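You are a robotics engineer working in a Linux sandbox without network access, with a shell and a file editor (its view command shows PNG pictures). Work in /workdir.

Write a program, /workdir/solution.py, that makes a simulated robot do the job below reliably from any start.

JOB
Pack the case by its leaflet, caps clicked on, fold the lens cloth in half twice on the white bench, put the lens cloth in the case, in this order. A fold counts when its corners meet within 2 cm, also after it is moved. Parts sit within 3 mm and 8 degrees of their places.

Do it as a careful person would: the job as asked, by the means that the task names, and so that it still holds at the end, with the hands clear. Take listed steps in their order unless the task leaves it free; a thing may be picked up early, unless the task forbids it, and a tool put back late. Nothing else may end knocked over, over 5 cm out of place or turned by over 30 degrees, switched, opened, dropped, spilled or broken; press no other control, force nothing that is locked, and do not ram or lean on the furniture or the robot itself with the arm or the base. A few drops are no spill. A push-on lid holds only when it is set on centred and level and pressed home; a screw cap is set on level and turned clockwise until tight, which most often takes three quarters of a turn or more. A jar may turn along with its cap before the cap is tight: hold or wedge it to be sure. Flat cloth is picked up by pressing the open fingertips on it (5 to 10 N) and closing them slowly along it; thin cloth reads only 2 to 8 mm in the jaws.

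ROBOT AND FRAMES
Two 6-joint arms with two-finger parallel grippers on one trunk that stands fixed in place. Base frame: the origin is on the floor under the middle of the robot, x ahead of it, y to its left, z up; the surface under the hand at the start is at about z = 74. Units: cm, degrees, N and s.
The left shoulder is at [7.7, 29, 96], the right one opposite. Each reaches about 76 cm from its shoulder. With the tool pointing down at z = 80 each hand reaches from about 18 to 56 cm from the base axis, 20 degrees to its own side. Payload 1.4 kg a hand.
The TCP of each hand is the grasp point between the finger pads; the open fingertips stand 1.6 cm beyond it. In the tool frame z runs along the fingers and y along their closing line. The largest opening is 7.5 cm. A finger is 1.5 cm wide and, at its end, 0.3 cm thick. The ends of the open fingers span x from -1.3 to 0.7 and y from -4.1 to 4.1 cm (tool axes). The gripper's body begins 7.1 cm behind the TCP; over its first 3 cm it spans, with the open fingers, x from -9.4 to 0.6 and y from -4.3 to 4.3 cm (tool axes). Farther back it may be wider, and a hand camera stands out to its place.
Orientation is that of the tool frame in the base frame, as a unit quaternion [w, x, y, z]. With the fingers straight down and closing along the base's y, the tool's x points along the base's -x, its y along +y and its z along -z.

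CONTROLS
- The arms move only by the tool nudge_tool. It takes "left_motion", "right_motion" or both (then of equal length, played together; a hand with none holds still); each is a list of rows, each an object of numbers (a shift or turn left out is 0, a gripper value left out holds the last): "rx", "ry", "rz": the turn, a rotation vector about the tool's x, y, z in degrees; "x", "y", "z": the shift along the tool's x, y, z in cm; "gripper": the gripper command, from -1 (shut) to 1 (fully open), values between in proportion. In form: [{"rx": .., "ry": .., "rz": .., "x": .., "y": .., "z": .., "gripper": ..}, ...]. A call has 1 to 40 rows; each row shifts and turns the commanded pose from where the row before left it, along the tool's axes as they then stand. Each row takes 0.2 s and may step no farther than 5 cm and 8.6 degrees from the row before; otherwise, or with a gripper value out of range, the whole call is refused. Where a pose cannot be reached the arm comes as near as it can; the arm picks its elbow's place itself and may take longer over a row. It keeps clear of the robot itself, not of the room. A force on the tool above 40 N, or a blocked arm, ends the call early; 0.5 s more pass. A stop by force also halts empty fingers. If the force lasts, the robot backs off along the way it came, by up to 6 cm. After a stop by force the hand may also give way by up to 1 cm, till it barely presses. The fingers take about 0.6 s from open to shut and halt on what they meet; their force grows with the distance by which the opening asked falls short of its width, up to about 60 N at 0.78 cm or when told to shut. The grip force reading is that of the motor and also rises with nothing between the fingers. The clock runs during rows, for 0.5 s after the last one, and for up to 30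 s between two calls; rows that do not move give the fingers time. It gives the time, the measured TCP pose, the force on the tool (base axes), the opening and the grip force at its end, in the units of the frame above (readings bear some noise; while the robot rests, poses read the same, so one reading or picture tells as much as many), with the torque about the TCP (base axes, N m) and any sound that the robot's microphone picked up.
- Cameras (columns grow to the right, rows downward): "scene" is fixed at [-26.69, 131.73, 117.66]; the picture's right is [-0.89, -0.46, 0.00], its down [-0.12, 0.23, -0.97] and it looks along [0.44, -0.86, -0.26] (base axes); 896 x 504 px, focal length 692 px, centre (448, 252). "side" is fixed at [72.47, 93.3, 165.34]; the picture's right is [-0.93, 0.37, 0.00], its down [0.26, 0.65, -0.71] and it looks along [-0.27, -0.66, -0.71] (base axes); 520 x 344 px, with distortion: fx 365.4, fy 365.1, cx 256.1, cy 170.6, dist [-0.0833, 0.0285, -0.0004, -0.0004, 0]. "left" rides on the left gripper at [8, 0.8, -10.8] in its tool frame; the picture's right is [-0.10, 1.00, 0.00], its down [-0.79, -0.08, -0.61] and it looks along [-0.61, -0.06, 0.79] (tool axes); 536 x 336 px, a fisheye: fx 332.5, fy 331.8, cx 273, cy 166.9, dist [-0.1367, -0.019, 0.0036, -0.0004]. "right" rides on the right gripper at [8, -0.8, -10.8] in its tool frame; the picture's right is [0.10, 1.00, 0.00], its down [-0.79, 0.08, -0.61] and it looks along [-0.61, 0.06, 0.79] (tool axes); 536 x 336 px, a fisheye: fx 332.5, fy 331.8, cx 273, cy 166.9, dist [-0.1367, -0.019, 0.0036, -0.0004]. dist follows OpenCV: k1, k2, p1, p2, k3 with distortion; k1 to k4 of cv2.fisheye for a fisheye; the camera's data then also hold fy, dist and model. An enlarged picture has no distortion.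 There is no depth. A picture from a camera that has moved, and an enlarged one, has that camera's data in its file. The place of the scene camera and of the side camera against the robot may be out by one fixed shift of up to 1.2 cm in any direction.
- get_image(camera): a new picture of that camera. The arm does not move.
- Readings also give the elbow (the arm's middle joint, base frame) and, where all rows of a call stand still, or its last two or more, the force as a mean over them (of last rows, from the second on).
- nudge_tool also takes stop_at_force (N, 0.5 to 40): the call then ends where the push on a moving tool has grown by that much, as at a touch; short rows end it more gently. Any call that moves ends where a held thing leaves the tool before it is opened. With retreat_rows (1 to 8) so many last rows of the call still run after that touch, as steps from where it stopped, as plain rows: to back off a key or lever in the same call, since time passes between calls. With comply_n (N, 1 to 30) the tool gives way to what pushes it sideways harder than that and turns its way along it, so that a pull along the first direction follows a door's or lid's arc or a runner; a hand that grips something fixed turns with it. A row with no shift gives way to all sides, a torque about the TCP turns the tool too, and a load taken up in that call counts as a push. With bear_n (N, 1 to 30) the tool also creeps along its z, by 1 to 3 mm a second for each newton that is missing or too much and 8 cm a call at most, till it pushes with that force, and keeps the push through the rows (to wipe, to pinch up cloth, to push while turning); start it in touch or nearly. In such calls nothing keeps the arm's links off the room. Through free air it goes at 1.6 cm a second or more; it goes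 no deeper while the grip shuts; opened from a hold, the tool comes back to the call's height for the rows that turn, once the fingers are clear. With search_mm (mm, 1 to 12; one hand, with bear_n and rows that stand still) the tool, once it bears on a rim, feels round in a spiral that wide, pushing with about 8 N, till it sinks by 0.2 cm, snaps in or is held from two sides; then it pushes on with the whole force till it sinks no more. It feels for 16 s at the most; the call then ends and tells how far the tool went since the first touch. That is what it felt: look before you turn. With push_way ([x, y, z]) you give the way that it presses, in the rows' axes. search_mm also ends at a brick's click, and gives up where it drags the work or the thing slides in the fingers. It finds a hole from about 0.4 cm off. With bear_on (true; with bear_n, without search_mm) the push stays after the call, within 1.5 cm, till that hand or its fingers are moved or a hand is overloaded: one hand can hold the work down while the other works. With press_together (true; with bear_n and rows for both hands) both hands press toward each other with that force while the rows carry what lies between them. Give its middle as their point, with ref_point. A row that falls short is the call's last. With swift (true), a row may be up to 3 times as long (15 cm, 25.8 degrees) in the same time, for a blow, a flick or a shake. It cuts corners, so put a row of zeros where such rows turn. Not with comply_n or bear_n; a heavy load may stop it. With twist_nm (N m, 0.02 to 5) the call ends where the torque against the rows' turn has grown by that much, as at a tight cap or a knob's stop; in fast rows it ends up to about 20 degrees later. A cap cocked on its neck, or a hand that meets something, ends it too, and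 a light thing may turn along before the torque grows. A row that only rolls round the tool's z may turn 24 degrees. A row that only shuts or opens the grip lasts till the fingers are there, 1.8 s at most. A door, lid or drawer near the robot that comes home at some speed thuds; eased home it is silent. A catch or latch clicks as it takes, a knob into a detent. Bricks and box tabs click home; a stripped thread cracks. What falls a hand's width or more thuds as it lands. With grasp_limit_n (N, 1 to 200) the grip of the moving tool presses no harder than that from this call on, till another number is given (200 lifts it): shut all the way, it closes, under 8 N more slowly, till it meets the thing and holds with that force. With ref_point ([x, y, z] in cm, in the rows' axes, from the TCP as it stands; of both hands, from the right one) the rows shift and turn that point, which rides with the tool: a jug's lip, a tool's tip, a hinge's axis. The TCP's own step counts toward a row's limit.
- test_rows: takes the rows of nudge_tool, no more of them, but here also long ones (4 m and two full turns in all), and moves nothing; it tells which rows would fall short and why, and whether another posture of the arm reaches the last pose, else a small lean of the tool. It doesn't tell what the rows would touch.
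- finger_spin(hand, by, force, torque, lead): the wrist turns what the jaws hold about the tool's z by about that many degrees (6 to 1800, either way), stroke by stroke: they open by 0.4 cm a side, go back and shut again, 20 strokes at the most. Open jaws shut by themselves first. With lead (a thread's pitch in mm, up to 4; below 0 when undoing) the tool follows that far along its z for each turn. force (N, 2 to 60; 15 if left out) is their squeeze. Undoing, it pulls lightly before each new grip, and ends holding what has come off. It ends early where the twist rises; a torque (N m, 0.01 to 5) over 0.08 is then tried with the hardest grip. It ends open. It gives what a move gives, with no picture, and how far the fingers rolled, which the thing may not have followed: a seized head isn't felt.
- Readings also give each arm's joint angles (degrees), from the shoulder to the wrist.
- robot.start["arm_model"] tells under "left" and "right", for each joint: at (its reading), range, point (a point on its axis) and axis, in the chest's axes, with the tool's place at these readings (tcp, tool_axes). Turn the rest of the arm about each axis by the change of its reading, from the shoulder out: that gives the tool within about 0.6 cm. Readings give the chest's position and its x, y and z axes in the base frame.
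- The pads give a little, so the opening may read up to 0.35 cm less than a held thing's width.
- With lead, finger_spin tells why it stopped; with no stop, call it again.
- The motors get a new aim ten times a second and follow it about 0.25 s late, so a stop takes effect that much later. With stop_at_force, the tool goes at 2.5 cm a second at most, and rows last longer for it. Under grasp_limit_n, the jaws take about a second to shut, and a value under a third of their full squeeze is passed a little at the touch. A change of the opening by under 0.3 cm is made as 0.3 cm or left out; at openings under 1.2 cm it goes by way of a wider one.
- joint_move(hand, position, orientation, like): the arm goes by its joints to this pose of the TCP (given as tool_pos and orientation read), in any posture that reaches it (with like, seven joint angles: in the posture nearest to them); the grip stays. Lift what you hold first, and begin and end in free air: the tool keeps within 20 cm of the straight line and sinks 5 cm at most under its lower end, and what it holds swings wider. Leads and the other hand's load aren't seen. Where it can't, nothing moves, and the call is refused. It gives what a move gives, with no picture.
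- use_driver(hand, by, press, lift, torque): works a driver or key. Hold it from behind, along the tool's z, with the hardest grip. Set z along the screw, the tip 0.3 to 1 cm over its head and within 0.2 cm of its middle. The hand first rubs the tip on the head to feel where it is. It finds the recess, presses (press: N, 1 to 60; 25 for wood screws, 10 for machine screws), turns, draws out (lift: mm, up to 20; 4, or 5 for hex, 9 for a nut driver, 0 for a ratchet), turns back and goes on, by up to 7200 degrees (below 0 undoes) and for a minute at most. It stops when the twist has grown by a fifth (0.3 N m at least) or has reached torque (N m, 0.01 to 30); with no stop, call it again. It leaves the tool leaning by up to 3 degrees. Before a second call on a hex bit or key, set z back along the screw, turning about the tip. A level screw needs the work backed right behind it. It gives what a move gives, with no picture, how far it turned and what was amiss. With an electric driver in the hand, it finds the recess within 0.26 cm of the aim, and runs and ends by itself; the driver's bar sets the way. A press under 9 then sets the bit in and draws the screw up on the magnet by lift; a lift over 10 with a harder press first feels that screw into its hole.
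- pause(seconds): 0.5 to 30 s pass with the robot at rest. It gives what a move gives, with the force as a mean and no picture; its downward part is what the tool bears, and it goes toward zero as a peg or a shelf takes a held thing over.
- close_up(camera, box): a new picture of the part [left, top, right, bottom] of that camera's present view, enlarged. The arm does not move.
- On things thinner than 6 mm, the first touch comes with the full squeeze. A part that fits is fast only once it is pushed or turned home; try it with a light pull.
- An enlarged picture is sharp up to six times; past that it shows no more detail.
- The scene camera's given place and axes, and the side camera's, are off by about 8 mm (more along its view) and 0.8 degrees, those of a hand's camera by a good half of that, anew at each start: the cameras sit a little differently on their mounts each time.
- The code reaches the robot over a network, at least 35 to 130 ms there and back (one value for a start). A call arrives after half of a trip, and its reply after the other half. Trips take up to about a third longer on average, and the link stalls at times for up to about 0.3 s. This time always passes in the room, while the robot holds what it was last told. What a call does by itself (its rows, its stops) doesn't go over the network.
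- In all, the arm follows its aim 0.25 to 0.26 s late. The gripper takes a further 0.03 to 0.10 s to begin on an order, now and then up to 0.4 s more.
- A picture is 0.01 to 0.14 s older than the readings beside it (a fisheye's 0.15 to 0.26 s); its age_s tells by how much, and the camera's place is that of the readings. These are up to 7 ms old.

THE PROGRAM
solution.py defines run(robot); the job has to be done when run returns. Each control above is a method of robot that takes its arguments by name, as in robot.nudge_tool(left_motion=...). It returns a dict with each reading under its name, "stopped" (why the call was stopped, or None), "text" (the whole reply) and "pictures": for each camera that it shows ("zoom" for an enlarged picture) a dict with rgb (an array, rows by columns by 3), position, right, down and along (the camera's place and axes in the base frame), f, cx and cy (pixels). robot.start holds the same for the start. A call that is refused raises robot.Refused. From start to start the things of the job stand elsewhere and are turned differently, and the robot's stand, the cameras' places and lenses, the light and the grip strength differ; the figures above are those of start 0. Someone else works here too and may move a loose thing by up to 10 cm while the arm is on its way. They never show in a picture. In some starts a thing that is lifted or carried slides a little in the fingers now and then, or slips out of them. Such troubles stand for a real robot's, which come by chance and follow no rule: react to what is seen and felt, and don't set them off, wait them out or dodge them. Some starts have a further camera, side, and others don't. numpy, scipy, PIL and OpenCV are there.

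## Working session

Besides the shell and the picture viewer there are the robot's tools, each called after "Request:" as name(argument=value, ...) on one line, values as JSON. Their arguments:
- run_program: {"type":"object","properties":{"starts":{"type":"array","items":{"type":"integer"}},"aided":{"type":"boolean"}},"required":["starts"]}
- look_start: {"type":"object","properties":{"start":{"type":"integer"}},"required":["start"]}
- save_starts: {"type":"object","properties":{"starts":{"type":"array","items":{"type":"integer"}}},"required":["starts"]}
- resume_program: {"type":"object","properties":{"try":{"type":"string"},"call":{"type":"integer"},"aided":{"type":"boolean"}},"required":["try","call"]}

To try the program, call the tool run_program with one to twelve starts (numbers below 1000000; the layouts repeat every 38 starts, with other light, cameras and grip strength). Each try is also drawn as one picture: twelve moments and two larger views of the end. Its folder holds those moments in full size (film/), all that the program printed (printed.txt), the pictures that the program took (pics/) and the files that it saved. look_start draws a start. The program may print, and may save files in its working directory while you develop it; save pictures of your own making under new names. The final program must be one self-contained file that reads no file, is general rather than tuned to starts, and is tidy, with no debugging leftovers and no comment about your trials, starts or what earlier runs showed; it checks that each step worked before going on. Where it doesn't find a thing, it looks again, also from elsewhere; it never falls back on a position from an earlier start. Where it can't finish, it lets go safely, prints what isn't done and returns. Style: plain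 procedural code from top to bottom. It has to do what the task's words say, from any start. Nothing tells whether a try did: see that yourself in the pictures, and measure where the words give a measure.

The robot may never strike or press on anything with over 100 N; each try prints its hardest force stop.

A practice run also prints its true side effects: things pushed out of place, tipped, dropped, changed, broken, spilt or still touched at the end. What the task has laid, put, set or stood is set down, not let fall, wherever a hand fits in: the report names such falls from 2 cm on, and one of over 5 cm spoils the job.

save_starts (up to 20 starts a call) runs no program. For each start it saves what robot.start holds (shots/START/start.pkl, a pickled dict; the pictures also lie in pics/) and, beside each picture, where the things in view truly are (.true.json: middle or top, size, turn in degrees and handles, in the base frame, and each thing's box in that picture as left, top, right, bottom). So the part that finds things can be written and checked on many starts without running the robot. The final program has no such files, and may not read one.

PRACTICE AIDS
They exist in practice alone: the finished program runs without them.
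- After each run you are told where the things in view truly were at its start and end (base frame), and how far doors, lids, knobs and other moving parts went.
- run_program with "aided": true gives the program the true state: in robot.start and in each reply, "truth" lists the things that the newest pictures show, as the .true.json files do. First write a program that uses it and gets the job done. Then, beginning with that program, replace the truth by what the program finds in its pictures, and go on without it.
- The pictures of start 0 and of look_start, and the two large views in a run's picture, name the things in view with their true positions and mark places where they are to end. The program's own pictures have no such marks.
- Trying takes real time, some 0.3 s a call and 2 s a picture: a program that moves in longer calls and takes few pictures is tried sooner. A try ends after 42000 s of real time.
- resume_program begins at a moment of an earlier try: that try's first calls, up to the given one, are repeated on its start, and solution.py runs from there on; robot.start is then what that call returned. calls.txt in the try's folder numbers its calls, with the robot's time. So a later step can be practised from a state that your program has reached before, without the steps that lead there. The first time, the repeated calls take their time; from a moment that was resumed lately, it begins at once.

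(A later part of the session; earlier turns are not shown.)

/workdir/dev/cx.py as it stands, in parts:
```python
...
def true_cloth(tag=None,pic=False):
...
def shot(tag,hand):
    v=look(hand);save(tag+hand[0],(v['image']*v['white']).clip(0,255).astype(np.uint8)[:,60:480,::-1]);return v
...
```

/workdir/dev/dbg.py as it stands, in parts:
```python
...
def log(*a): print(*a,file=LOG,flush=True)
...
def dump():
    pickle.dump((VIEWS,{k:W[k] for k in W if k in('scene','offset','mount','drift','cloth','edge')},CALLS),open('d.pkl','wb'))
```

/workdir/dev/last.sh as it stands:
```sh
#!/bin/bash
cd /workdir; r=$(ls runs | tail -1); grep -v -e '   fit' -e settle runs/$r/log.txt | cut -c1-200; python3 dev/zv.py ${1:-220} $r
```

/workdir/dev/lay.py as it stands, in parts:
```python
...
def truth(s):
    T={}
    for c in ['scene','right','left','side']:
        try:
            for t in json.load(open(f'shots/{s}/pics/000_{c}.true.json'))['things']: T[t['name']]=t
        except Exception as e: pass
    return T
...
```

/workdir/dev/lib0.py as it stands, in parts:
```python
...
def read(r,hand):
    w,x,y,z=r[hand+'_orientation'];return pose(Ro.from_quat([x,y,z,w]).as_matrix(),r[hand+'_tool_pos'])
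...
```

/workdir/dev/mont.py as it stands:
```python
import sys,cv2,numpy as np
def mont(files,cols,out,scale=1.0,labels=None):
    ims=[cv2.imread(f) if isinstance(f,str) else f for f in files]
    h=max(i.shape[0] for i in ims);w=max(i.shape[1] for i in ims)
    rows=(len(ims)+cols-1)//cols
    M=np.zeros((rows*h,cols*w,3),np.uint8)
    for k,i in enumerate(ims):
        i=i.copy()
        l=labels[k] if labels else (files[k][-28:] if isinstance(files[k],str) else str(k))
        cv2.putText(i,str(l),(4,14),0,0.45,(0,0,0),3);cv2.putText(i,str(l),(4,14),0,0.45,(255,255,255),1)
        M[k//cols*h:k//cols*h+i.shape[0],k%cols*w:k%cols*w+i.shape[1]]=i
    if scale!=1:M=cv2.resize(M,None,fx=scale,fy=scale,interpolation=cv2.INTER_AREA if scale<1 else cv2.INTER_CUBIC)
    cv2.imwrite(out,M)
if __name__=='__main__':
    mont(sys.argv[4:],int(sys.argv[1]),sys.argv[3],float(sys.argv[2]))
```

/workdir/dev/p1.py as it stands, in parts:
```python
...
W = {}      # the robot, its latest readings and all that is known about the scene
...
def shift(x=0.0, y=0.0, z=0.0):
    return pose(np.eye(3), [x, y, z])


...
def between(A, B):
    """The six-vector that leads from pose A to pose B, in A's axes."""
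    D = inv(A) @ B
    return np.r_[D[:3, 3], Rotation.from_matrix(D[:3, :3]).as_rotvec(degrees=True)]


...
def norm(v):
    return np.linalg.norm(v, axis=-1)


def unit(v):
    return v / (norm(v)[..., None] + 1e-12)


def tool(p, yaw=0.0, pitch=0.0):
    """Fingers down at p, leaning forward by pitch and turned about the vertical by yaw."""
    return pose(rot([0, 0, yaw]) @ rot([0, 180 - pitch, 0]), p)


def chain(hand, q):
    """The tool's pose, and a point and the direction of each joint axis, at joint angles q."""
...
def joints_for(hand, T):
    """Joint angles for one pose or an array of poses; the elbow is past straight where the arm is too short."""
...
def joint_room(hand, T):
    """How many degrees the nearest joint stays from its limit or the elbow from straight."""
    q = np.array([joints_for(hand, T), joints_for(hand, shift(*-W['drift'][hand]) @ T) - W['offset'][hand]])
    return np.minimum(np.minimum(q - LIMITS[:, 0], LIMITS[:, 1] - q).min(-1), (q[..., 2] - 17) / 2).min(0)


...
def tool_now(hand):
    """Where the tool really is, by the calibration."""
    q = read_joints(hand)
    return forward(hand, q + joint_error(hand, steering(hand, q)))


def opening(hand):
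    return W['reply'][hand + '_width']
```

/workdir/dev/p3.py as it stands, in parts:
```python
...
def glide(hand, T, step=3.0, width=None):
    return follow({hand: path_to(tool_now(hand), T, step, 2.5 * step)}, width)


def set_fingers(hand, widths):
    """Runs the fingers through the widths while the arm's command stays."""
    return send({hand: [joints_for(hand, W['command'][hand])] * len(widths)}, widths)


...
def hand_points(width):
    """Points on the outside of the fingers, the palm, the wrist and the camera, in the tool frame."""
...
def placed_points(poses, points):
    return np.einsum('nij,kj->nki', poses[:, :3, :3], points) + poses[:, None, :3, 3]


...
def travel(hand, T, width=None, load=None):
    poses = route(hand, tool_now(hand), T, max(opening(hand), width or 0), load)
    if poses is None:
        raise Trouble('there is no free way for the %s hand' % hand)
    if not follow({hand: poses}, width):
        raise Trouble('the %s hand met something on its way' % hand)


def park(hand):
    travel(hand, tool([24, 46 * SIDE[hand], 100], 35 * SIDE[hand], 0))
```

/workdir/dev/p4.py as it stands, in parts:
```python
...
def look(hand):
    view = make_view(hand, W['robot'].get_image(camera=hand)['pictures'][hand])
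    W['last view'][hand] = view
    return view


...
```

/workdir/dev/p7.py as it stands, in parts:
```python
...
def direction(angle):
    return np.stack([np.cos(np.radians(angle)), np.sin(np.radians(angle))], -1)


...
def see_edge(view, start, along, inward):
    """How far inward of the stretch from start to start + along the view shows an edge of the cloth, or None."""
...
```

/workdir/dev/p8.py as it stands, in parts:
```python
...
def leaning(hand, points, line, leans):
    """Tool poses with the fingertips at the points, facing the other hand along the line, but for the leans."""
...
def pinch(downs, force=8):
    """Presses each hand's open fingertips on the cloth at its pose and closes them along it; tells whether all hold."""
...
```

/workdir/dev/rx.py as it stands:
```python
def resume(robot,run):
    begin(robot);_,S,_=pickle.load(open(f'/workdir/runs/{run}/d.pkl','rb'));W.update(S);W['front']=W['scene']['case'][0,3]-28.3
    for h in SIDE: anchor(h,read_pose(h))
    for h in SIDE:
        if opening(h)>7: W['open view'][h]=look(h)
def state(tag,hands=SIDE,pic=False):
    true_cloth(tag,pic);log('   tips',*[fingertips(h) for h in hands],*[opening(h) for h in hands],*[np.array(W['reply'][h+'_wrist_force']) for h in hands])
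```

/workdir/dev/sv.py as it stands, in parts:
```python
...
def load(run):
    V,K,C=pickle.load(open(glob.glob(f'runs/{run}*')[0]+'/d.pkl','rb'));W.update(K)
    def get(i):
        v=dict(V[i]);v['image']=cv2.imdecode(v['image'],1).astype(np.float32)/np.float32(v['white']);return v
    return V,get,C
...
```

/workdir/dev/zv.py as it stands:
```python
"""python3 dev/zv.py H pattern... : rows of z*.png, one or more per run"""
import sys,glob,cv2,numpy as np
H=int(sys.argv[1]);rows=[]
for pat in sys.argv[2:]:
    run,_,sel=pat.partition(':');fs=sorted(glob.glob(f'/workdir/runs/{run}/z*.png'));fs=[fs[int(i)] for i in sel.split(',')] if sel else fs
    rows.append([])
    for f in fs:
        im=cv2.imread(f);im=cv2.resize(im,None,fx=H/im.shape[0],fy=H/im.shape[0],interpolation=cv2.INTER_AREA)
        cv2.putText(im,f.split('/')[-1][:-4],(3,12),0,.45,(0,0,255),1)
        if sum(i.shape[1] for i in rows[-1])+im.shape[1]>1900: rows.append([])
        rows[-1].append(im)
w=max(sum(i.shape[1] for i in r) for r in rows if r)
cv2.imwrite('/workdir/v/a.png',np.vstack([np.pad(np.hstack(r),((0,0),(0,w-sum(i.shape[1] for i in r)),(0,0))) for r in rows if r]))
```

```bash
/workdir/dev/last.sh
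```

```text
pinched 6 [[58.6, 12.7, 74.1], [35.8, 10.2, 74.1], [35.8, 9.7, 74.2], [57.2, 11.8, 74.1]] open 0.45 top 77.4 gaps [ 1.7 22.9  0.5 21.5]
   tips [46.33 17.49 73.7 ] 0.23 [-3.3  1.1  1.3]
up [[48.1, 11.4, 79.0], [46.3, 9.6, 79.4], [46.3, 9.6, 78.9], [48.6, 10.2, 80.9]] open 0.09 top 93.2 gaps [2.3 2.6 0.5 3.1]
   tips [46.37 17.7  89.71] 0.23 [-1.4  0.6 -3.3]
mid [[47.0, 11.2, 74.2], [46.5, 9.9, 74.1], [45.8, 9.4, 74.1], [45.7, 10.7, 75.2]] open 0.13 top 87.5 gaps [1.7 1.4 0.9 1.7]
   tips [43.78 17.59 83.98] 0.23 [ 8.6 -2.5 -1.8]
laid [[45.7, 12.3, 74.3], [45.5, 10.7, 74.2], [45.3, 9.9, 74.1], [44.3, 11.4, 74.3]] open 0.28 top 77.5 gaps [1.7 1.6 0.8 1.8]
   tips [33.84 17.65 74.92] 0.23 [ 1.3 -0.8  2.8]
up [[49.1, 11.4, 79.3], [49.4, 9.6, 79.9], [45.8, 9.2, 79.4], [49.1, 10.3, 81.1]] open 0.07 top 93.5 gaps [2.1 1.9 3.7 3.9]
   tips [46.41 17.64 89.82] 0.23 [-9.   2.4 -2.7]
mid [[47.7, 11.5, 74.1], [47.1, 9.9, 74.1], [45.6, 10.0, 74.1], [46.5, 10.8, 75.2]] open 0.14 top 87.4 gaps [1.8 1.7 1.5 1.6]
   tips [43.98 17.65 84.02] 0.23 [ 7.7 -2.7 -1.7]
laid [[45.6, 12.3, 74.3], [45.3, 10.5, 74.1], [45.1, 10.1, 74.1], [44.3, 11.5, 74.3]] open 0.28 top 77.4 gaps [1.5 1.8 0.4 1.6]
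   tips [33.8  17.78 74.85] 0.23 [1.5 0.8 0.1]
rel [[45.6, 12.3, 74.3], [45.4, 10.5, 74.1], [45.1, 10.1, 74.1], [44.3, 11.5, 74.3]] open 0.29 top 76.3 gaps [1.5 1.8 0.5 1.6]
   tips [30.69 17.72 81.61] 2.04 [ 1.4  0.9 -3.7]
```

View /workdir/v/a.png

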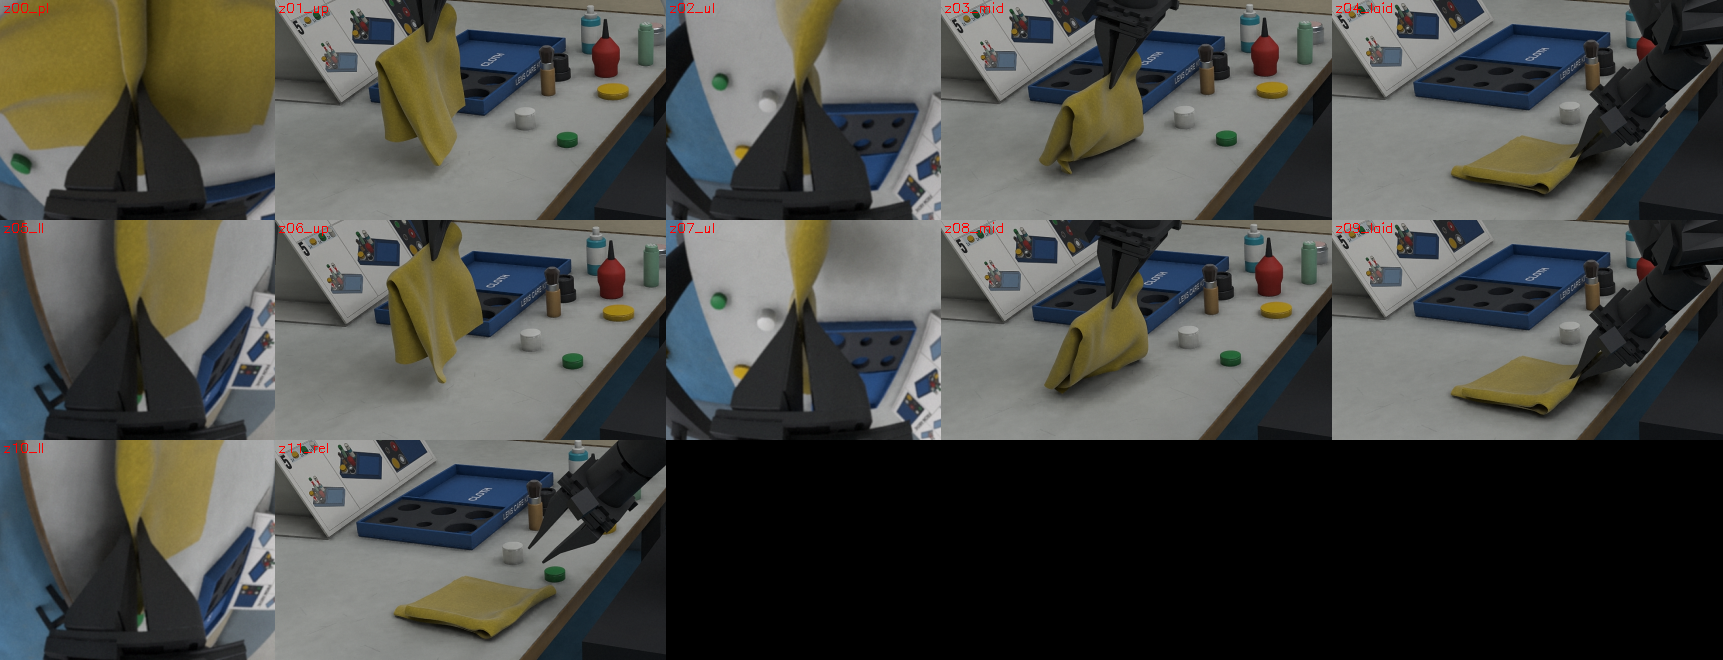

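```bash
cd /workdir/dev; sed -n 28,42p ../runs/026_start23/calls.txt | tr '\n' ';'; cat > x10.py <<'EOF'
def note(tag): pass
def run(robot):
    global PINCH
    resume(robot,'026_start23');h='left'
    try:
        PINCH=6.0
        c=true_cloth('0');m=c.mean(0)[:2]
        at=lambda x,z,roll=0: leaning(h,np.array([*(m+x*direction(74.7+90)*0+x*direction(74.7)),74+z]),164.7,(0,5,roll))[0]
        travel(h,at(0,5),PINCH)
        pinch({h:at(0,0)},10);state('pinched %g'%PINCH,[h],True);shot('p',h)
        glide(h,at(0,6),1.5);state('up',[h],True)
        glide(h,at(0,18),1.5);state('up',[h],True);shot('u',h)
        glide(h,at(6,17),1.5);glide(h,at(-2,10,15),1.5);state('mid',[h],True)
        glide(h,at(-8,4.5,30),1.5);glide(h,at(-12,1.2,45),1.5);state('laid',[h],True);shot('l',h)
    except Exception: log(traceback.format_exc());print('FAILED',traceback.format_exc()[-100:])
EOF
./mk.sh p1.py p2.py p3.py p4.py p5.py p6.py p7.py p8.py dbg.py cx.py rx.py x10.py
python3 - <<'EOF'
import lay,numpy as np
np.set_printoptions(precision=2,suppress=True,linewidth=180)
for s in range(0,38,5):
    t=lay.truth(s);c=t['lens cloth'] if isinstance(t,dict) else t
    c=np.array(c['own_corners'])[:,:2]
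    print(s,np.array([np.linalg.norm(c[i]-c[i-1]) for i in range(4)]+[np.linalg.norm(c[0]-c[2]),np.linalg.norm(c[1]-c[3])]),np.degrees(np.arctan2(*(c[0]-c[1])[::-1])).round())
EOF
```

```text
28 46.9 s get_image;29 49.9 s nudge_tool;30 50.0 s get_image;31 53.4 s nudge_tool;32 53.5 s get_image;33 56.2 s nudge_tool;34 56.3 s get_image;35 75.8 s nudge_tool;36 75.9 s get_image;37 80.5 s nudge_tool;38 80.6 s get_image;39 83.5 s nudge_tool;40 83.6 s get_image;41 86.4 s nudge_tool;42 86.5 s get_image;Traceback (most recent call last):
  File "<stdin>", line 4, in <module>
KeyError: 'lens cloth'
```

```bash
cd /workdir/dev; cat lay.py | head -30; sed -n 42,48p ../runs/026_start23/calls.txt | tr '\n' ';'
```

```text
import json,glob,pickle,cv2,numpy as np
from mont import mont
def truth(s):
    T={}
    for c in ['scene','right','left','side']:
        try:
            for t in json.load(open(f'shots/{s}/pics/000_{c}.true.json'))['things']: T[t['name']]=t
        except Exception as e: pass
    return T
COL={'polish tin':(180,180,255),'eye loupe':(0,0,0),'lens brush':(30,80,140),'dust blower':(0,0,220),'swab tube':(140,220,140),'lens cleaner':(200,180,0),'cleaner cap':(150,150,150),'swab cap':(0,150,0),'polish cap':(0,200,240)}
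if __name__=='__main__':
    ims=[]
    for s in range(38):
        T=truth(s)
        im=np.full((240,390,3),255,np.uint8)
        P=lambda x,y:(int(195-y*3),int(260-x*3))
        for n,t in T.items():
            if n in COL: cv2.circle(im,P(*t['centre'][:2]),int(t['size'][0]*1.5),COL[n],-1)
        c=T['blue case']['centre'];cv2.rectangle(im,P(c[0]-9.7,c[1]-16.1),P(c[0]+9.7,c[1]+16.1),(200,0,0),1)
        cv2.polylines(im,[np.array([P(*p[:2]) for p in T['lens cloth']['corners']])],True,(0,180,220),1)
        c=T['white bench']['top'];cv2.rectangle(im,P(c[0]-34,c[1]-59.5),P(c[0]+34,c[1]+59.5),(100,100,100),1)
        if 'leaflet' in T:
            c=T['leaflet']['centre'];cv2.rectangle(im,P(c[0]-9.6,c[1]-21),P(c[0]+9.6,c[1]+21),(100,0,100),1)
        for y in (29,-29): cv2.circle(im,P(7.7,y),4,(0,0,0),-1)
        cv2.rectangle(im,(0,0),(389,239),(0,0,0),1)
        ims.append(im)
        print(s,T['blue case']['centre'],T['blue case']['yaw'],T['white bench']['top'],T['white bench']['yaw'],T.get('leaflet',{}).get('centre'),T.get('leaflet',{}).get('yaw'),len(T),[n for n in COL if n not in T])
    mont(ims,5,'v/lay.png')
42 86.5 s get_image;43 90.8 s nudge_tool;44 91.8 s nudge_tool;45 91.9 s get_image;46 98.7 s nudge_tool;47 99.8 s nudge_tool;48 99.9 s get_image;
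```

Request:
resume_program(try="026_start23", call=41, aided=true)

```text
start 23: the program ran to its end; ended at 122 s after 31 calls; force stops 0; side effects: ck cloth is still touched; picture: runs/030_start23/film.png
truly, at the start (base frame, cm): polish tin middle [35.1, -39.2, 75.6], turned 99.0 degrees; eye loupe middle [44.4, -17.0, 75.8], turned 0.0 degrees; lens brush middle [43.0, -9.6, 77.8], turned -24.0 degrees; dust blower middle [37.4, -20.7, 78.6], turned -95.0 degrees; swab tube middle [32.8, -27.6, 77.5], turned -59.0 degrees; lens cleaner middle [43.8, -31.3, 78.1], turned 73.0 degrees; cleaner cap middle [41.1, 3.3, 75.3], turned -56.0 degrees; swab cap middle [33.9, 7.1, 74.7], turned -25.0 degrees; polish cap middle [33.4, -12.1, 74.6], turned 20.0 degrees; lens cloth middle [51.1, 27.5, 74.0], its own corners [[40.8, 45.5, 74.1], [33.4, 18.4, 74.1], [60.6, 10.4, 74.1], [68.1, 37.5, 74.1]], 100% lying open; white bench top [64.0, 3.5, 74.0], turned -90.0 degrees; case top [58.0, -20.9, 74.5], turned -90.0 degrees; blue case middle [58.0, -14.5, 75.2], turned -90.0 degrees
truly, at the end (base frame, cm): polish tin middle [35.1, -39.2, 75.6], turned 99.0 degrees; eye loupe middle [44.4, -17.0, 75.8], turned 0.0 degrees; lens brush middle [43.0, -9.6, 77.8], turned -24.0 degrees; dust blower middle [37.4, -20.7, 78.6], turned -95.0 degrees; swab tube middle [32.8, -27.6, 77.5], turned -59.0 degrees; lens cleaner middle [43.8, -31.3, 78.1], turned 73.0 degrees; cleaner cap middle [41.1, 3.3, 75.3], turned -56.0 degrees; swab cap middle [33.9, 7.1, 74.7], turned -25.0 degrees; polish cap middle [33.4, -12.1, 74.6], turned 20.0 degrees; lens cloth middle [50.7, 23.7, 75.0], its own corners [[55.9, 31.4, 74.9], [45.1, 33.4, 74.1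], [63.1, 26.8, 75.7], [58.5, 30.0, 74.1]], 33% lying open; white bench top [64.0, 3.5, 74.0], turned -90.0 degrees; case top [58.0, -20.9, 74.5], turned -90.0 degrees; blue case middle [58.0, -14.5, 75.2], turned -90.0 degrees
```

```bash
/workdir/dev/last.sh
```

```text
0 [[40.8, 45.5, 74.1], [33.4, 18.4, 74.1], [60.6, 10.4, 74.1], [68.1, 37.5, 74.1]] open 1.0 top 74.2 gaps [28.4 28.1 28.4 28.1]
pinched 6 [[42.7, 42.8, 74.3], [35.4, 19.3, 74.1], [59.1, 12.3, 74.1], [63.7, 39.2, 74.1]] open 0.77 top 77.1 gaps [21.3 24.6 24.7 27.3]
   tips [50.66 28.18 73.57] 0.19 [ 3.4 -0.7  2.1]
up [[42.4, 41.9, 74.1], [36.3, 21.0, 74.1], [59.8, 14.8, 74.1], [62.3, 38.2, 74.1]] open 0.62 top 81.9 gaps [20.2 21.8 24.3 23.5]
   tips [50.55 28.01 79.52] 0.19 [ 0.2  0.7 -2.8]
up [[53.0, 29.9, 75.7], [45.1, 28.8, 75.4], [57.8, 27.8, 76.5], [54.7, 26.4, 75.9]] open 0.17 top 93.3 gaps [ 3.9  8.  12.8  3.5]
   tips [50.59 27.95 91.58] 0.19 [-11.1   0.6  -4. ]
mid [[57.2, 35.4, 74.1], [48.4, 34.9, 74.1], [63.1, 31.9, 74.1], [60.1, 32.2, 74.1]] open 0.21 top 85.0 gaps [ 4.3  8.8 15.   3. ]
   tips [49.78 26.04 83.31] 0.19 [1.1 0.5 0.1]
laid [[55.9, 31.4, 74.9], [45.1, 33.4, 74.1], [63.1, 26.8, 75.7], [58.5, 30.0, 74.1]] open 0.33 top 77.2 gaps [ 3.1 11.  19.2  5.8]
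   tips [47.56 16.43 75.05] 0.19 [-9.9  9.1  3.7]
```

View /workdir/v/a.png

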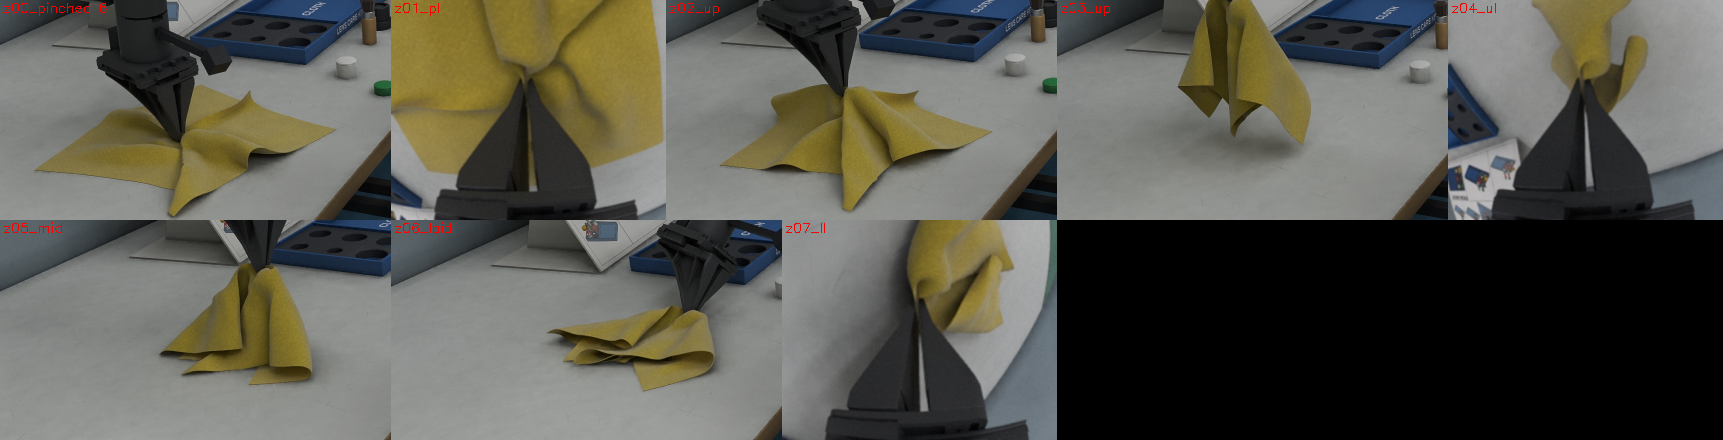

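```bash
cd /workdir/dev; cat >> cx.py <<'EOF'
def spread(tag,pic=False):
    c=true_cloth(None if not pic else tag,pic);d=norm(c[:,None]-c[None]);log('  ',tag,'adj',np.array([d[i,i-1] for i in range(4)]).round(1),'diag',round(d[0,2],1),round(d[1,3],1),'mean',c.mean(0).round(1));return c
EOF
cat > x10.py <<'EOF'
def note(tag): pass
def probe(hand,n):
    rng=np.random.default_rng(1);out=[];A=W['command'][hand]
    while len(out)<n:
        p=np.array([rng.uniform(16,38),rng.uniform(-42,22),rng.uniform(75,92)]);T=leaning(hand,p,rng.uniform(-20,130),(0,rng.uniform(-10,45),rng.uniform(-45,45)))[0]
        if joint_room(hand,T)<3: continue
        M=shift(6,0,8)@T
        if joint_room(hand,M)<3: continue
        rows=[dict(zip(('x','y','z','rx','ry','rz'),map(float,between(a,b)))) for a,b in((A,M),(M,T))]
        try: r=W['robot'].test_rows(right_motion=rows)['text']
        except Exception as e: r='EXC '+str(e)
        out.append((T,r))
    pickle.dump(out,open('probe.pkl','wb'))
def run(robot):
    global PINCH
    resume(robot,'026_start23');h='left'
    try:
        PINCH=6.0
        at=lambda x,z,roll=0: leaning(h,np.array([x,17.6,74+z]),95,(0,5,roll))[0]
        travel(h,at(46.4,5),PINCH)
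        pinch({h:at(46.4,0)},10);log('w',opening(h))
        for k,(stand,PINCH,inset) in enumerate(((1,4.2,0),(1,4.2,0),(0,4.2,1.2),(0,4.2,1.2),(0,5.5,1.0),(0,3.5,1.2))):
            glide(h,at(46.4,16),1.5);spread('up',k>0)
            glide(h,at(54,15.5),1.5);glide(h,at(46,10,15),1.5)
            if stand:
                glide(h,at(40,4.5,10),1.5);glide(h,at(36,.8,0),1.5);spread('laid')
                set_fingers(h,[1.5,2.5,3.5,3.5]);glide(h,shift(z=6)@tool_now(h),1);spread('rel',True)
                x=36
            else:
                glide(h,at(40,4.5,30),1.5);glide(h,at(36,1.2,45),1.5);spread('laid')
                set_fingers(h,[1.5,2,2]);glide(h,shift(-3,0,.8)@tool_now(h),1);glide(h,shift(z=6)@tool_now(h),1);spread('rel',True)
                x=34.2+inset
            glide(h,at(x,6),2,PINCH);v=look(h);e=see_edge(v,np.array([34.5,15]),np.array([-.4,5]),np.array([1.,0]));log('edge',e)
            if not stand and e is not None: x=34.3+e+inset
            pinch({h:at(x,0)},6);log(k,stand,PINCH,inset,'w',opening(h));spread('pinched')
        glide(h,at(46.4,16),1.5);spread('up',True)
        glide(h,at(54,15.5),1.5);glide(h,at(46,10,15),1.5);glide(h,at(40,4.5,30),1.5);glide(h,at(36,1.2,45),1.5);spread('laid',True)
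        set_fingers(h,[2,2]);park(h);travel('right',tool([36,-20,100],30,10));probe('right',500)
    except Exception: log(traceback.format_exc());print('FAILED',traceback.format_exc()[-100:])
EOF
./mk.sh p1.py p2.py p3.py p4.py p5.py p6.py p7.py p8.py dbg.py cx.py rx.py x10.py
```

```text
(no output)
```

Request:
resume_program(try="026_start23", call=90, aided=true)

```text
start 23: the program ran to its end; ended at 477 s after 651 calls; force stops 0; side effects: none; picture: runs/031_start23/film.png
truly, at the start (base frame, cm): polish tin middle [35.1, -39.2, 75.6], turned 99.0 degrees; eye loupe middle [44.4, -17.0, 75.8], turned 0.0 degrees; lens brush middle [43.0, -9.6, 77.8], turned -24.0 degrees; dust blower middle [37.4, -20.7, 78.6], turned -95.0 degrees; swab tube middle [32.8, -27.6, 77.5], turned -59.0 degrees; lens cleaner middle [43.8, -31.3, 78.1], turned 73.0 degrees; cleaner cap middle [41.1, 3.3, 75.3], turned -56.0 degrees; swab cap middle [33.9, 7.1, 74.7], turned -25.0 degrees; polish cap middle [33.4, -12.1, 74.6], turned 20.0 degrees; lens cloth middle [51.1, 27.5, 74.0], its own corners [[40.8, 45.5, 74.1], [33.4, 18.4, 74.1], [60.6, 10.4, 74.1], [68.1, 37.5, 74.1]], 100% lying open; white bench top [64.0, 3.5, 74.0], turned -90.0 degrees; case top [58.0, -20.9, 74.5], turned -90.0 degrees; blue case middle [58.0, -14.5, 75.2], turned -90.0 degrees
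truly, at the end (base frame, cm): polish tin middle [35.1, -39.2, 75.6], turned 99.0 degrees; eye loupe middle [44.4, -17.0, 75.8], turned 0.0 degrees; lens brush middle [43.0, -9.6, 77.8], turned -24.0 degrees; dust blower middle [37.4, -20.7, 78.6], turned -95.0 degrees; swab tube middle [32.8, -27.6, 77.5], turned -59.0 degrees; lens cleaner middle [43.8, -31.3, 78.1], turned 73.0 degrees; cleaner cap middle [41.1, 3.3, 75.3], turned -56.0 degrees; swab cap middle [33.3, 7.1, 74.7], turned -12.0 degrees; polish cap middle [33.4, -12.1, 74.6], turned 20.0 degrees; lens cloth middle [43.8, 19.2, 74.8], its own corners [[50.0, 10.6, 74.1], [55.4, 23.4, 74.1], [49.7, 13.7, 74.1], [45.0, 12.2, 74.1]], 35% lying open; white bench top [64.0, 3.5, 74.0], turned -90.0 degrees; case top [58.0, -20.9, 74.5], turned -90.0 degrees; blue case middle [58.0, -14.5, 75.2], turned -90.0 degrees
```

```bash
/workdir/dev/last.sh 190 | grep -v '\[\['
```

```text
w 0.25
   up adj [2.3 2.2 0.5 3.1] diag 2.1 2.7 mean [47.7 10.5 79.4]
   laid adj [2.  1.6 1.8 1.8] diag 3.3 1.5 mean [47.3 11.  74.2]
   rel adj [1.9 1.6 1.8 1.8] diag 3.3 1.4 mean [47.4 11.  74.2]
edge -0.621660686808476
0 1 4.2 0 w 0.46
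   pinched adj [1.9 1.5 1.9 2. ] diag 3.2 1.7 mean [46.9 11.5 74.2]
   up adj [1.9 1.2 1.1 3.7] diag 2.0 2.7 mean [47.8 11.1 80.2]
   laid adj [1.7 0.8 0.5 2.1] diag 1.2 2.2 mean [47.  11.6 74.2]
   rel adj [1.6 0.8 0.6 2. ] diag 1.2 2.1 mean [47.  11.7 74.2]
edge -0.4835959331805851
1 1 4.2 0 w 0.53
   pinched adj [1.4 1.  0.8 2.7] diag 1.7 2.2 mean [46.2 11.9 74.2]
   up adj [2.  2.2 1.2 5.1] diag 3.1 4.2 mean [47.7 12.1 80.9]
   laid adj [1.1 1.2 0.8 2.6] diag 1.8 1.8 mean [45.8 12.  74.2]
   rel adj [0.9 1.1 0.9 2.1] diag 1.8 1.2 mean [46.  12.  74.2]
edge -1.712007787420238
2 0 4.2 1.2 w 0.27
   pinched adj [1.  1.2 1.1 2.5] diag 1.9 1.5 mean [45.6 12.6 74.2]
   up adj [1.3 1.3 3.1 5.7] diag 4.4 2.6 mean [47.8 11.5 79.7]
   laid adj [1.3 0.9 3.3 5. ] diag 3.8 1.8 mean [47.2 12.1 74.2]
   rel adj [1.2 0.9 3.3 4.9] diag 3.8 1.7 mean [47.3 12.1 74.2]
edge -0.6837283952316217
   ! 66 stopped in row 8 (left hand): the held thing left the tool; the commanded pose is now the measured one stopped in row 8 (left hand): the held thing left the tool; the commanded pose is now the
3 0 4.2 1.2 w 0.8
   pinched adj [0.9 1.4 3.3 5.1] diag 4.2 2.1 mean [46.9 12.6 74.2]
   up adj [10.4  1.8  5.8  8. ] diag 5.8 10.1 mean [49.6 15.  76.6]
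   laid adj [10.3  0.7  8.1  7.2] diag 8.5 9.6 mean [48.4 14.3 74.1]
   rel adj [10.3  0.7  8.1  7.1] diag 8.5 9.6 mean [48.4 14.3 74.1]
edge 0.11515857269091093
   ! 85 stopped in row 13 (left hand): the held thing left the tool; the commanded pose is now the measured one stopped in row 13 (left hand): the held thing left the tool; the commanded pose is now t
4 0 5.5 1.0 w 0.21
   pinched adj [9.6 1.8 8.5 6.9] diag 8.4 10.1 mean [47.7 14.5 74.5]
   up adj [9.3 3.9 8.1 8.3] diag 4.6 12.5 mean [49.5 15.7 76.4]
   laid adj [ 8.1 10.7 10.9  6.2] diag 2.2 16.1 mean [50.7 14.3 74.1]
   rel adj [ 8.1 10.8 11.   6.2] diag 2.2 16.1 mean [50.7 14.3 74.1]
edge 0.9202702062638578
5 0 3.5 1.2 w 0.19
   pinched adj [ 6.3 12.  11.2  5.5] diag 1.8 15.8 mean [50.3 14.3 74.1]
   up adj [ 6.  13.6 12.9  7.9] diag 2.9 16.4 mean [48.8 15.1 76.5]
   laid adj [ 5.5 13.8 11.3  4.9] diag 3.2 15.3 mean [50.1 15.  74.1]
```

View /workdir/v/a.png

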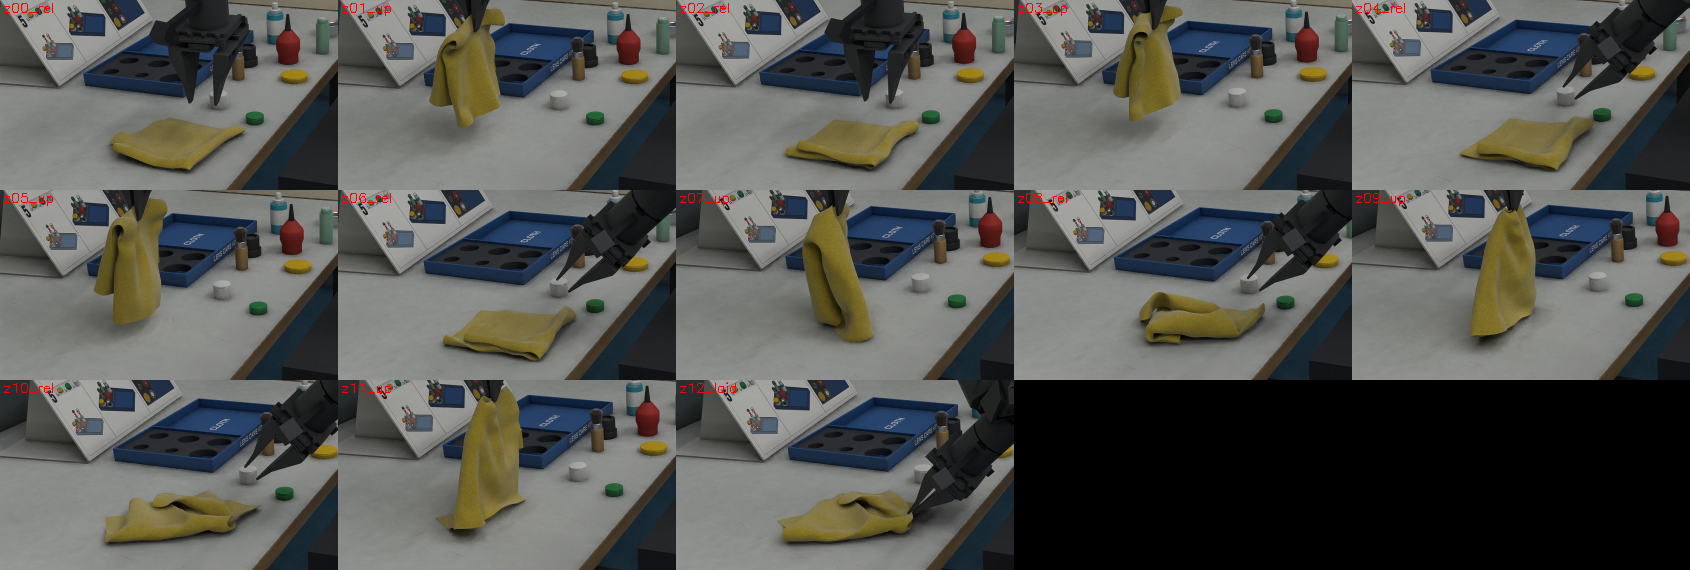

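```bash
cd /workdir/dev; cat > t40.py <<'EOF'
import pickle,sys,json,numpy as np,cv2
exec(''.join(open(f).read() for f in 'p1.py p2.py p3.py p4.py p5.py p6.py p7.py p8.py'.split()))
np.set_printoptions(precision=2,suppress=True,linewidth=200)
import lay,os
os.chdir('/workdir')
for s in range(0,38,3):
    c=lay.truth(s)['lens cloth'];c=np.array(c['own_corners'])[:,:2]
    print(s,np.array([np.linalg.norm(c[i]-c[i-1]) for i in range(4)]+[np.linalg.norm(c[0]-c[2]),np.linalg.norm(c[1]-c[3])]),np.degrees(np.arctan2(*(c[0]-c[1])[::-1])).round())
for s in (23,14,11,8):
    V,S,C=pickle.load(open(f'runs/026_start{s}/d.pkl','rb'));W.update(S)
    vs=[]
    for v in V:
        if v['n']<44:
            v=dict(v);v['image']=cv2.imdecode(v['image'],1).astype(np.float32)/np.float32(v['white']);vs.append(v)
    c=np.array(lay.truth(s)['lens cloth']['own_corners'])[:,:2]
    print(s,len(vs))
    for i in range(4):
        a,b=c[i],c[(i+1)%4];t=unit(b-a);n=np.array([-t[1],t[0]]);n*=np.sign(n@(c.mean(0)-a));rows=[]
        for v in vs:
            r=np.array([see_edge(v,a+(b-a)*k-.5*t,t,n) for k in np.linspace(.04,.96,11)],float)
            if np.isfinite(r).all(): rows.append(r-np.linspace(r[0],r[-1],11))
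        print('  edge',i,len(rows),np.median(rows,0) if rows else None)
P=pickle.load(open('runs/031_start23/probe.pkl','rb'))
import collections,re
print(collections.Counter(re.sub(r'[\d.]+','#',r)[:150] for T,r in P).most_common(8))
EOF
python3 t40.py
```

```text
0 [28.28 28.16 28.28 28.16 40.28 39.54] 99.0
3 [28.43 28.13 28.33 28.11 40.37 39.53] 100.0
6 [28.38 28.22 28.39 28.12 40.32 39.66] 95.0
9 [28.34 28.19 28.35 28.09 40.28 39.61] 97.0
12 [28.39 28.18 28.29 28.17 40.31 39.62] 101.0
15 [28.33 28.09 28.33 28.09 40.2  39.58] 98.0
18 [28.41 28.16 28.41 28.16 40.37 39.63] 96.0
21 [28.34 28.12 28.34 28.12 40.24 39.61] 101.0
24 [28.29 28.13 28.29 28.13 40.19 39.6 ] 96.0
27 [28.4  28.1  28.3  28.1  40.31 39.53] 91.0
30 [28.37 27.97 28.21 28.13 40.31 39.36] 111.0
33 [28.36 28.08 28.36 28.08 40.25 39.55] 106.0
36 [28.4  28.16 28.41 28.06 40.37 39.55] 96.0
23 19
  edge 0 0 None
  edge 1 2 [ 0.    0.07 -0.07 -0.26 -0.55 -0.69 -0.61 -0.41 -0.14 -0.04  0.  ]
  edge 2 0 None
  edge 3 0 None
14 18
  edge 0 2 [0.   0.46 0.79 0.83 0.71 0.61 0.66 0.71 0.57 0.29 0.  ]
  edge 1 2 [ 0.    0.09  0.08 -0.16 -0.43 -0.65 -0.63 -0.44 -0.19 -0.02  0.  ]
  edge 2 0 None
  edge 3 1 [0.   0.28 0.55 0.61 0.47 0.3  0.2  0.23 0.27 0.21 0.  ]
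11 19
  edge 0 1 [0.   0.46 0.78 0.78 0.66 0.6  0.67 0.69 0.52 0.2  0.  ]
  edge 1 2 [ 0.    0.09  0.05 -0.13 -0.4  -0.63 -0.66 -0.46 -0.22 -0.04  0.  ]
  edge 2 2 [ 0.    0.07  0.1  -0.09 -0.42 -0.7  -0.68 -0.46 -0.16 -0.03  0.  ]
  edge 3 0 None
8 19
  edge 0 2 [0.   0.44 0.8  0.87 0.75 0.67 0.67 0.71 0.59 0.26 0.  ]
  edge 1 4 [ 0.    0.07  0.01 -0.22 -0.5  -0.68 -0.63 -0.41 -0.17 -0.03  0.  ]
  edge 2 0 None
  edge 3 0 None
[('every row is in reach', 406), ("right hand would fall short: row # (row #: the arm would meet the robot's body; short by # cm and # degrees; no clear posture reaches the last pose fr", 93), ("right hand would fall short: row #, # (row #: the arm would meet the robot's body; short by # cm and # degrees; no clear posture reaches the last pose", 1)]
```

```bash
cd /workdir/dev; cat > t41.py <<'EOF'
import pickle,sys,json,numpy as np,cv2
exec(''.join(open(f).read() for f in 'p1.py p2.py p3.py p4.py p5.py p6.py p7.py p8.py'.split()))
np.set_printoptions(precision=1,suppress=True,linewidth=200)
P=pickle.load(open('../runs/031_start23/probe.pkl','rb'))
bad=np.array(['short' in r for T,r in P]);Ts=np.array([T for T,r in P])
print([r for T,r in P if 'short' in r][0])
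pts=hand_points(2);cl=placed_points(Ts,pts)
J=np.array([chain('right',joints_for('right',T))[1] for T in Ts])
best=[]
for X in np.arange(12,26,1.):
  for Z in np.arange(82,100,1.):
    for R in np.arange(4,16,1.):
        hit=((cl[...,0]<X)&(cl[...,2]<Z)).any(1)|(np.hypot(cl[...,0]-6,cl[...,1]+30)<R).any(1)
        best.append(((hit&~bad).sum()+3*(bad&~hit).sum(),(hit&~bad).sum(),(bad&~hit).sum(),X,Z,R))
best.sort();print(np.array(best[:6]))
_,_,_,X,Z,R=best[0];hit=((cl[...,0]<X)&(cl[...,2]<Z)).any(1)|(np.hypot(cl[...,0]-6,cl[...,1]+30)<R).any(1)
for i in np.flatnonzero(bad&~hit): print(Ts[i][:3,3],'wrist',J[i][4],J[i][3],joints_for('right',Ts[i]),'minx',cl[i][cl[i][:,0].argmin()],P[i][1].split('short by')[1][:8])
EOF
python3 t41.py
```

```text
right hand would fall short: row 2 (row 2: the arm would meet the robot's body; short by 2.2 cm and 0.0 degrees; no clear posture reaches the last pose from here)
[[35. 20.  5. 16. 86.  4.]
 [35. 23.  4. 16. 86.  5.]
 [39. 27.  4. 17. 85.  4.]
 [39. 30.  3. 17. 85.  5.]
 [40. 31.  3. 16. 86.  6.]
 [41. 23.  6. 17. 84.  4.]]
[ 24.1 -21.2  88.9] wrist [ 21.1 -24.  105.6] [ 17.9 -25.3 112.2] [ 21.7 -31.1 149.6  33.7  84.   -3.9] minx [  9.8 -26.7  95.7]  2.4 cm 
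[ 19.1 -14.8  85.8] wrist [ 17.3 -16.5 102.9] [ 15.5 -18.7 109.7] [ 49.9 -22.5 151.4  28.3  91.8   4.1] minx [  7.3 -23.5  93.8]  2.4 cm 
[18.7  2.5 81.7] wrist [20.   0.9 98.7] [ 19.2  -1.  105.9] [ 65.6  21.  118.7  24.3  75.9 -30.2] minx [13.9  8.1 91.9]  0.4 cm 
[28.8 -9.3 76.7] wrist [28.5 -4.5 93.2] [ 28.5  -4.5 100.6] [ 48.6  32.2 116.2  31.4 110.7  37.2] minx [15.3 -6.4 86. ]  0.5 cm 
[ 20.9 -20.6  82.9] wrist [ 14.1 -16.5  98.2] [ 13.3 -17.9 105.4] [ 59.  -16.3 159.4  23.8 109.  -36.6] minx [  7.1 -16.8 103.2]  0.6 cm 
```

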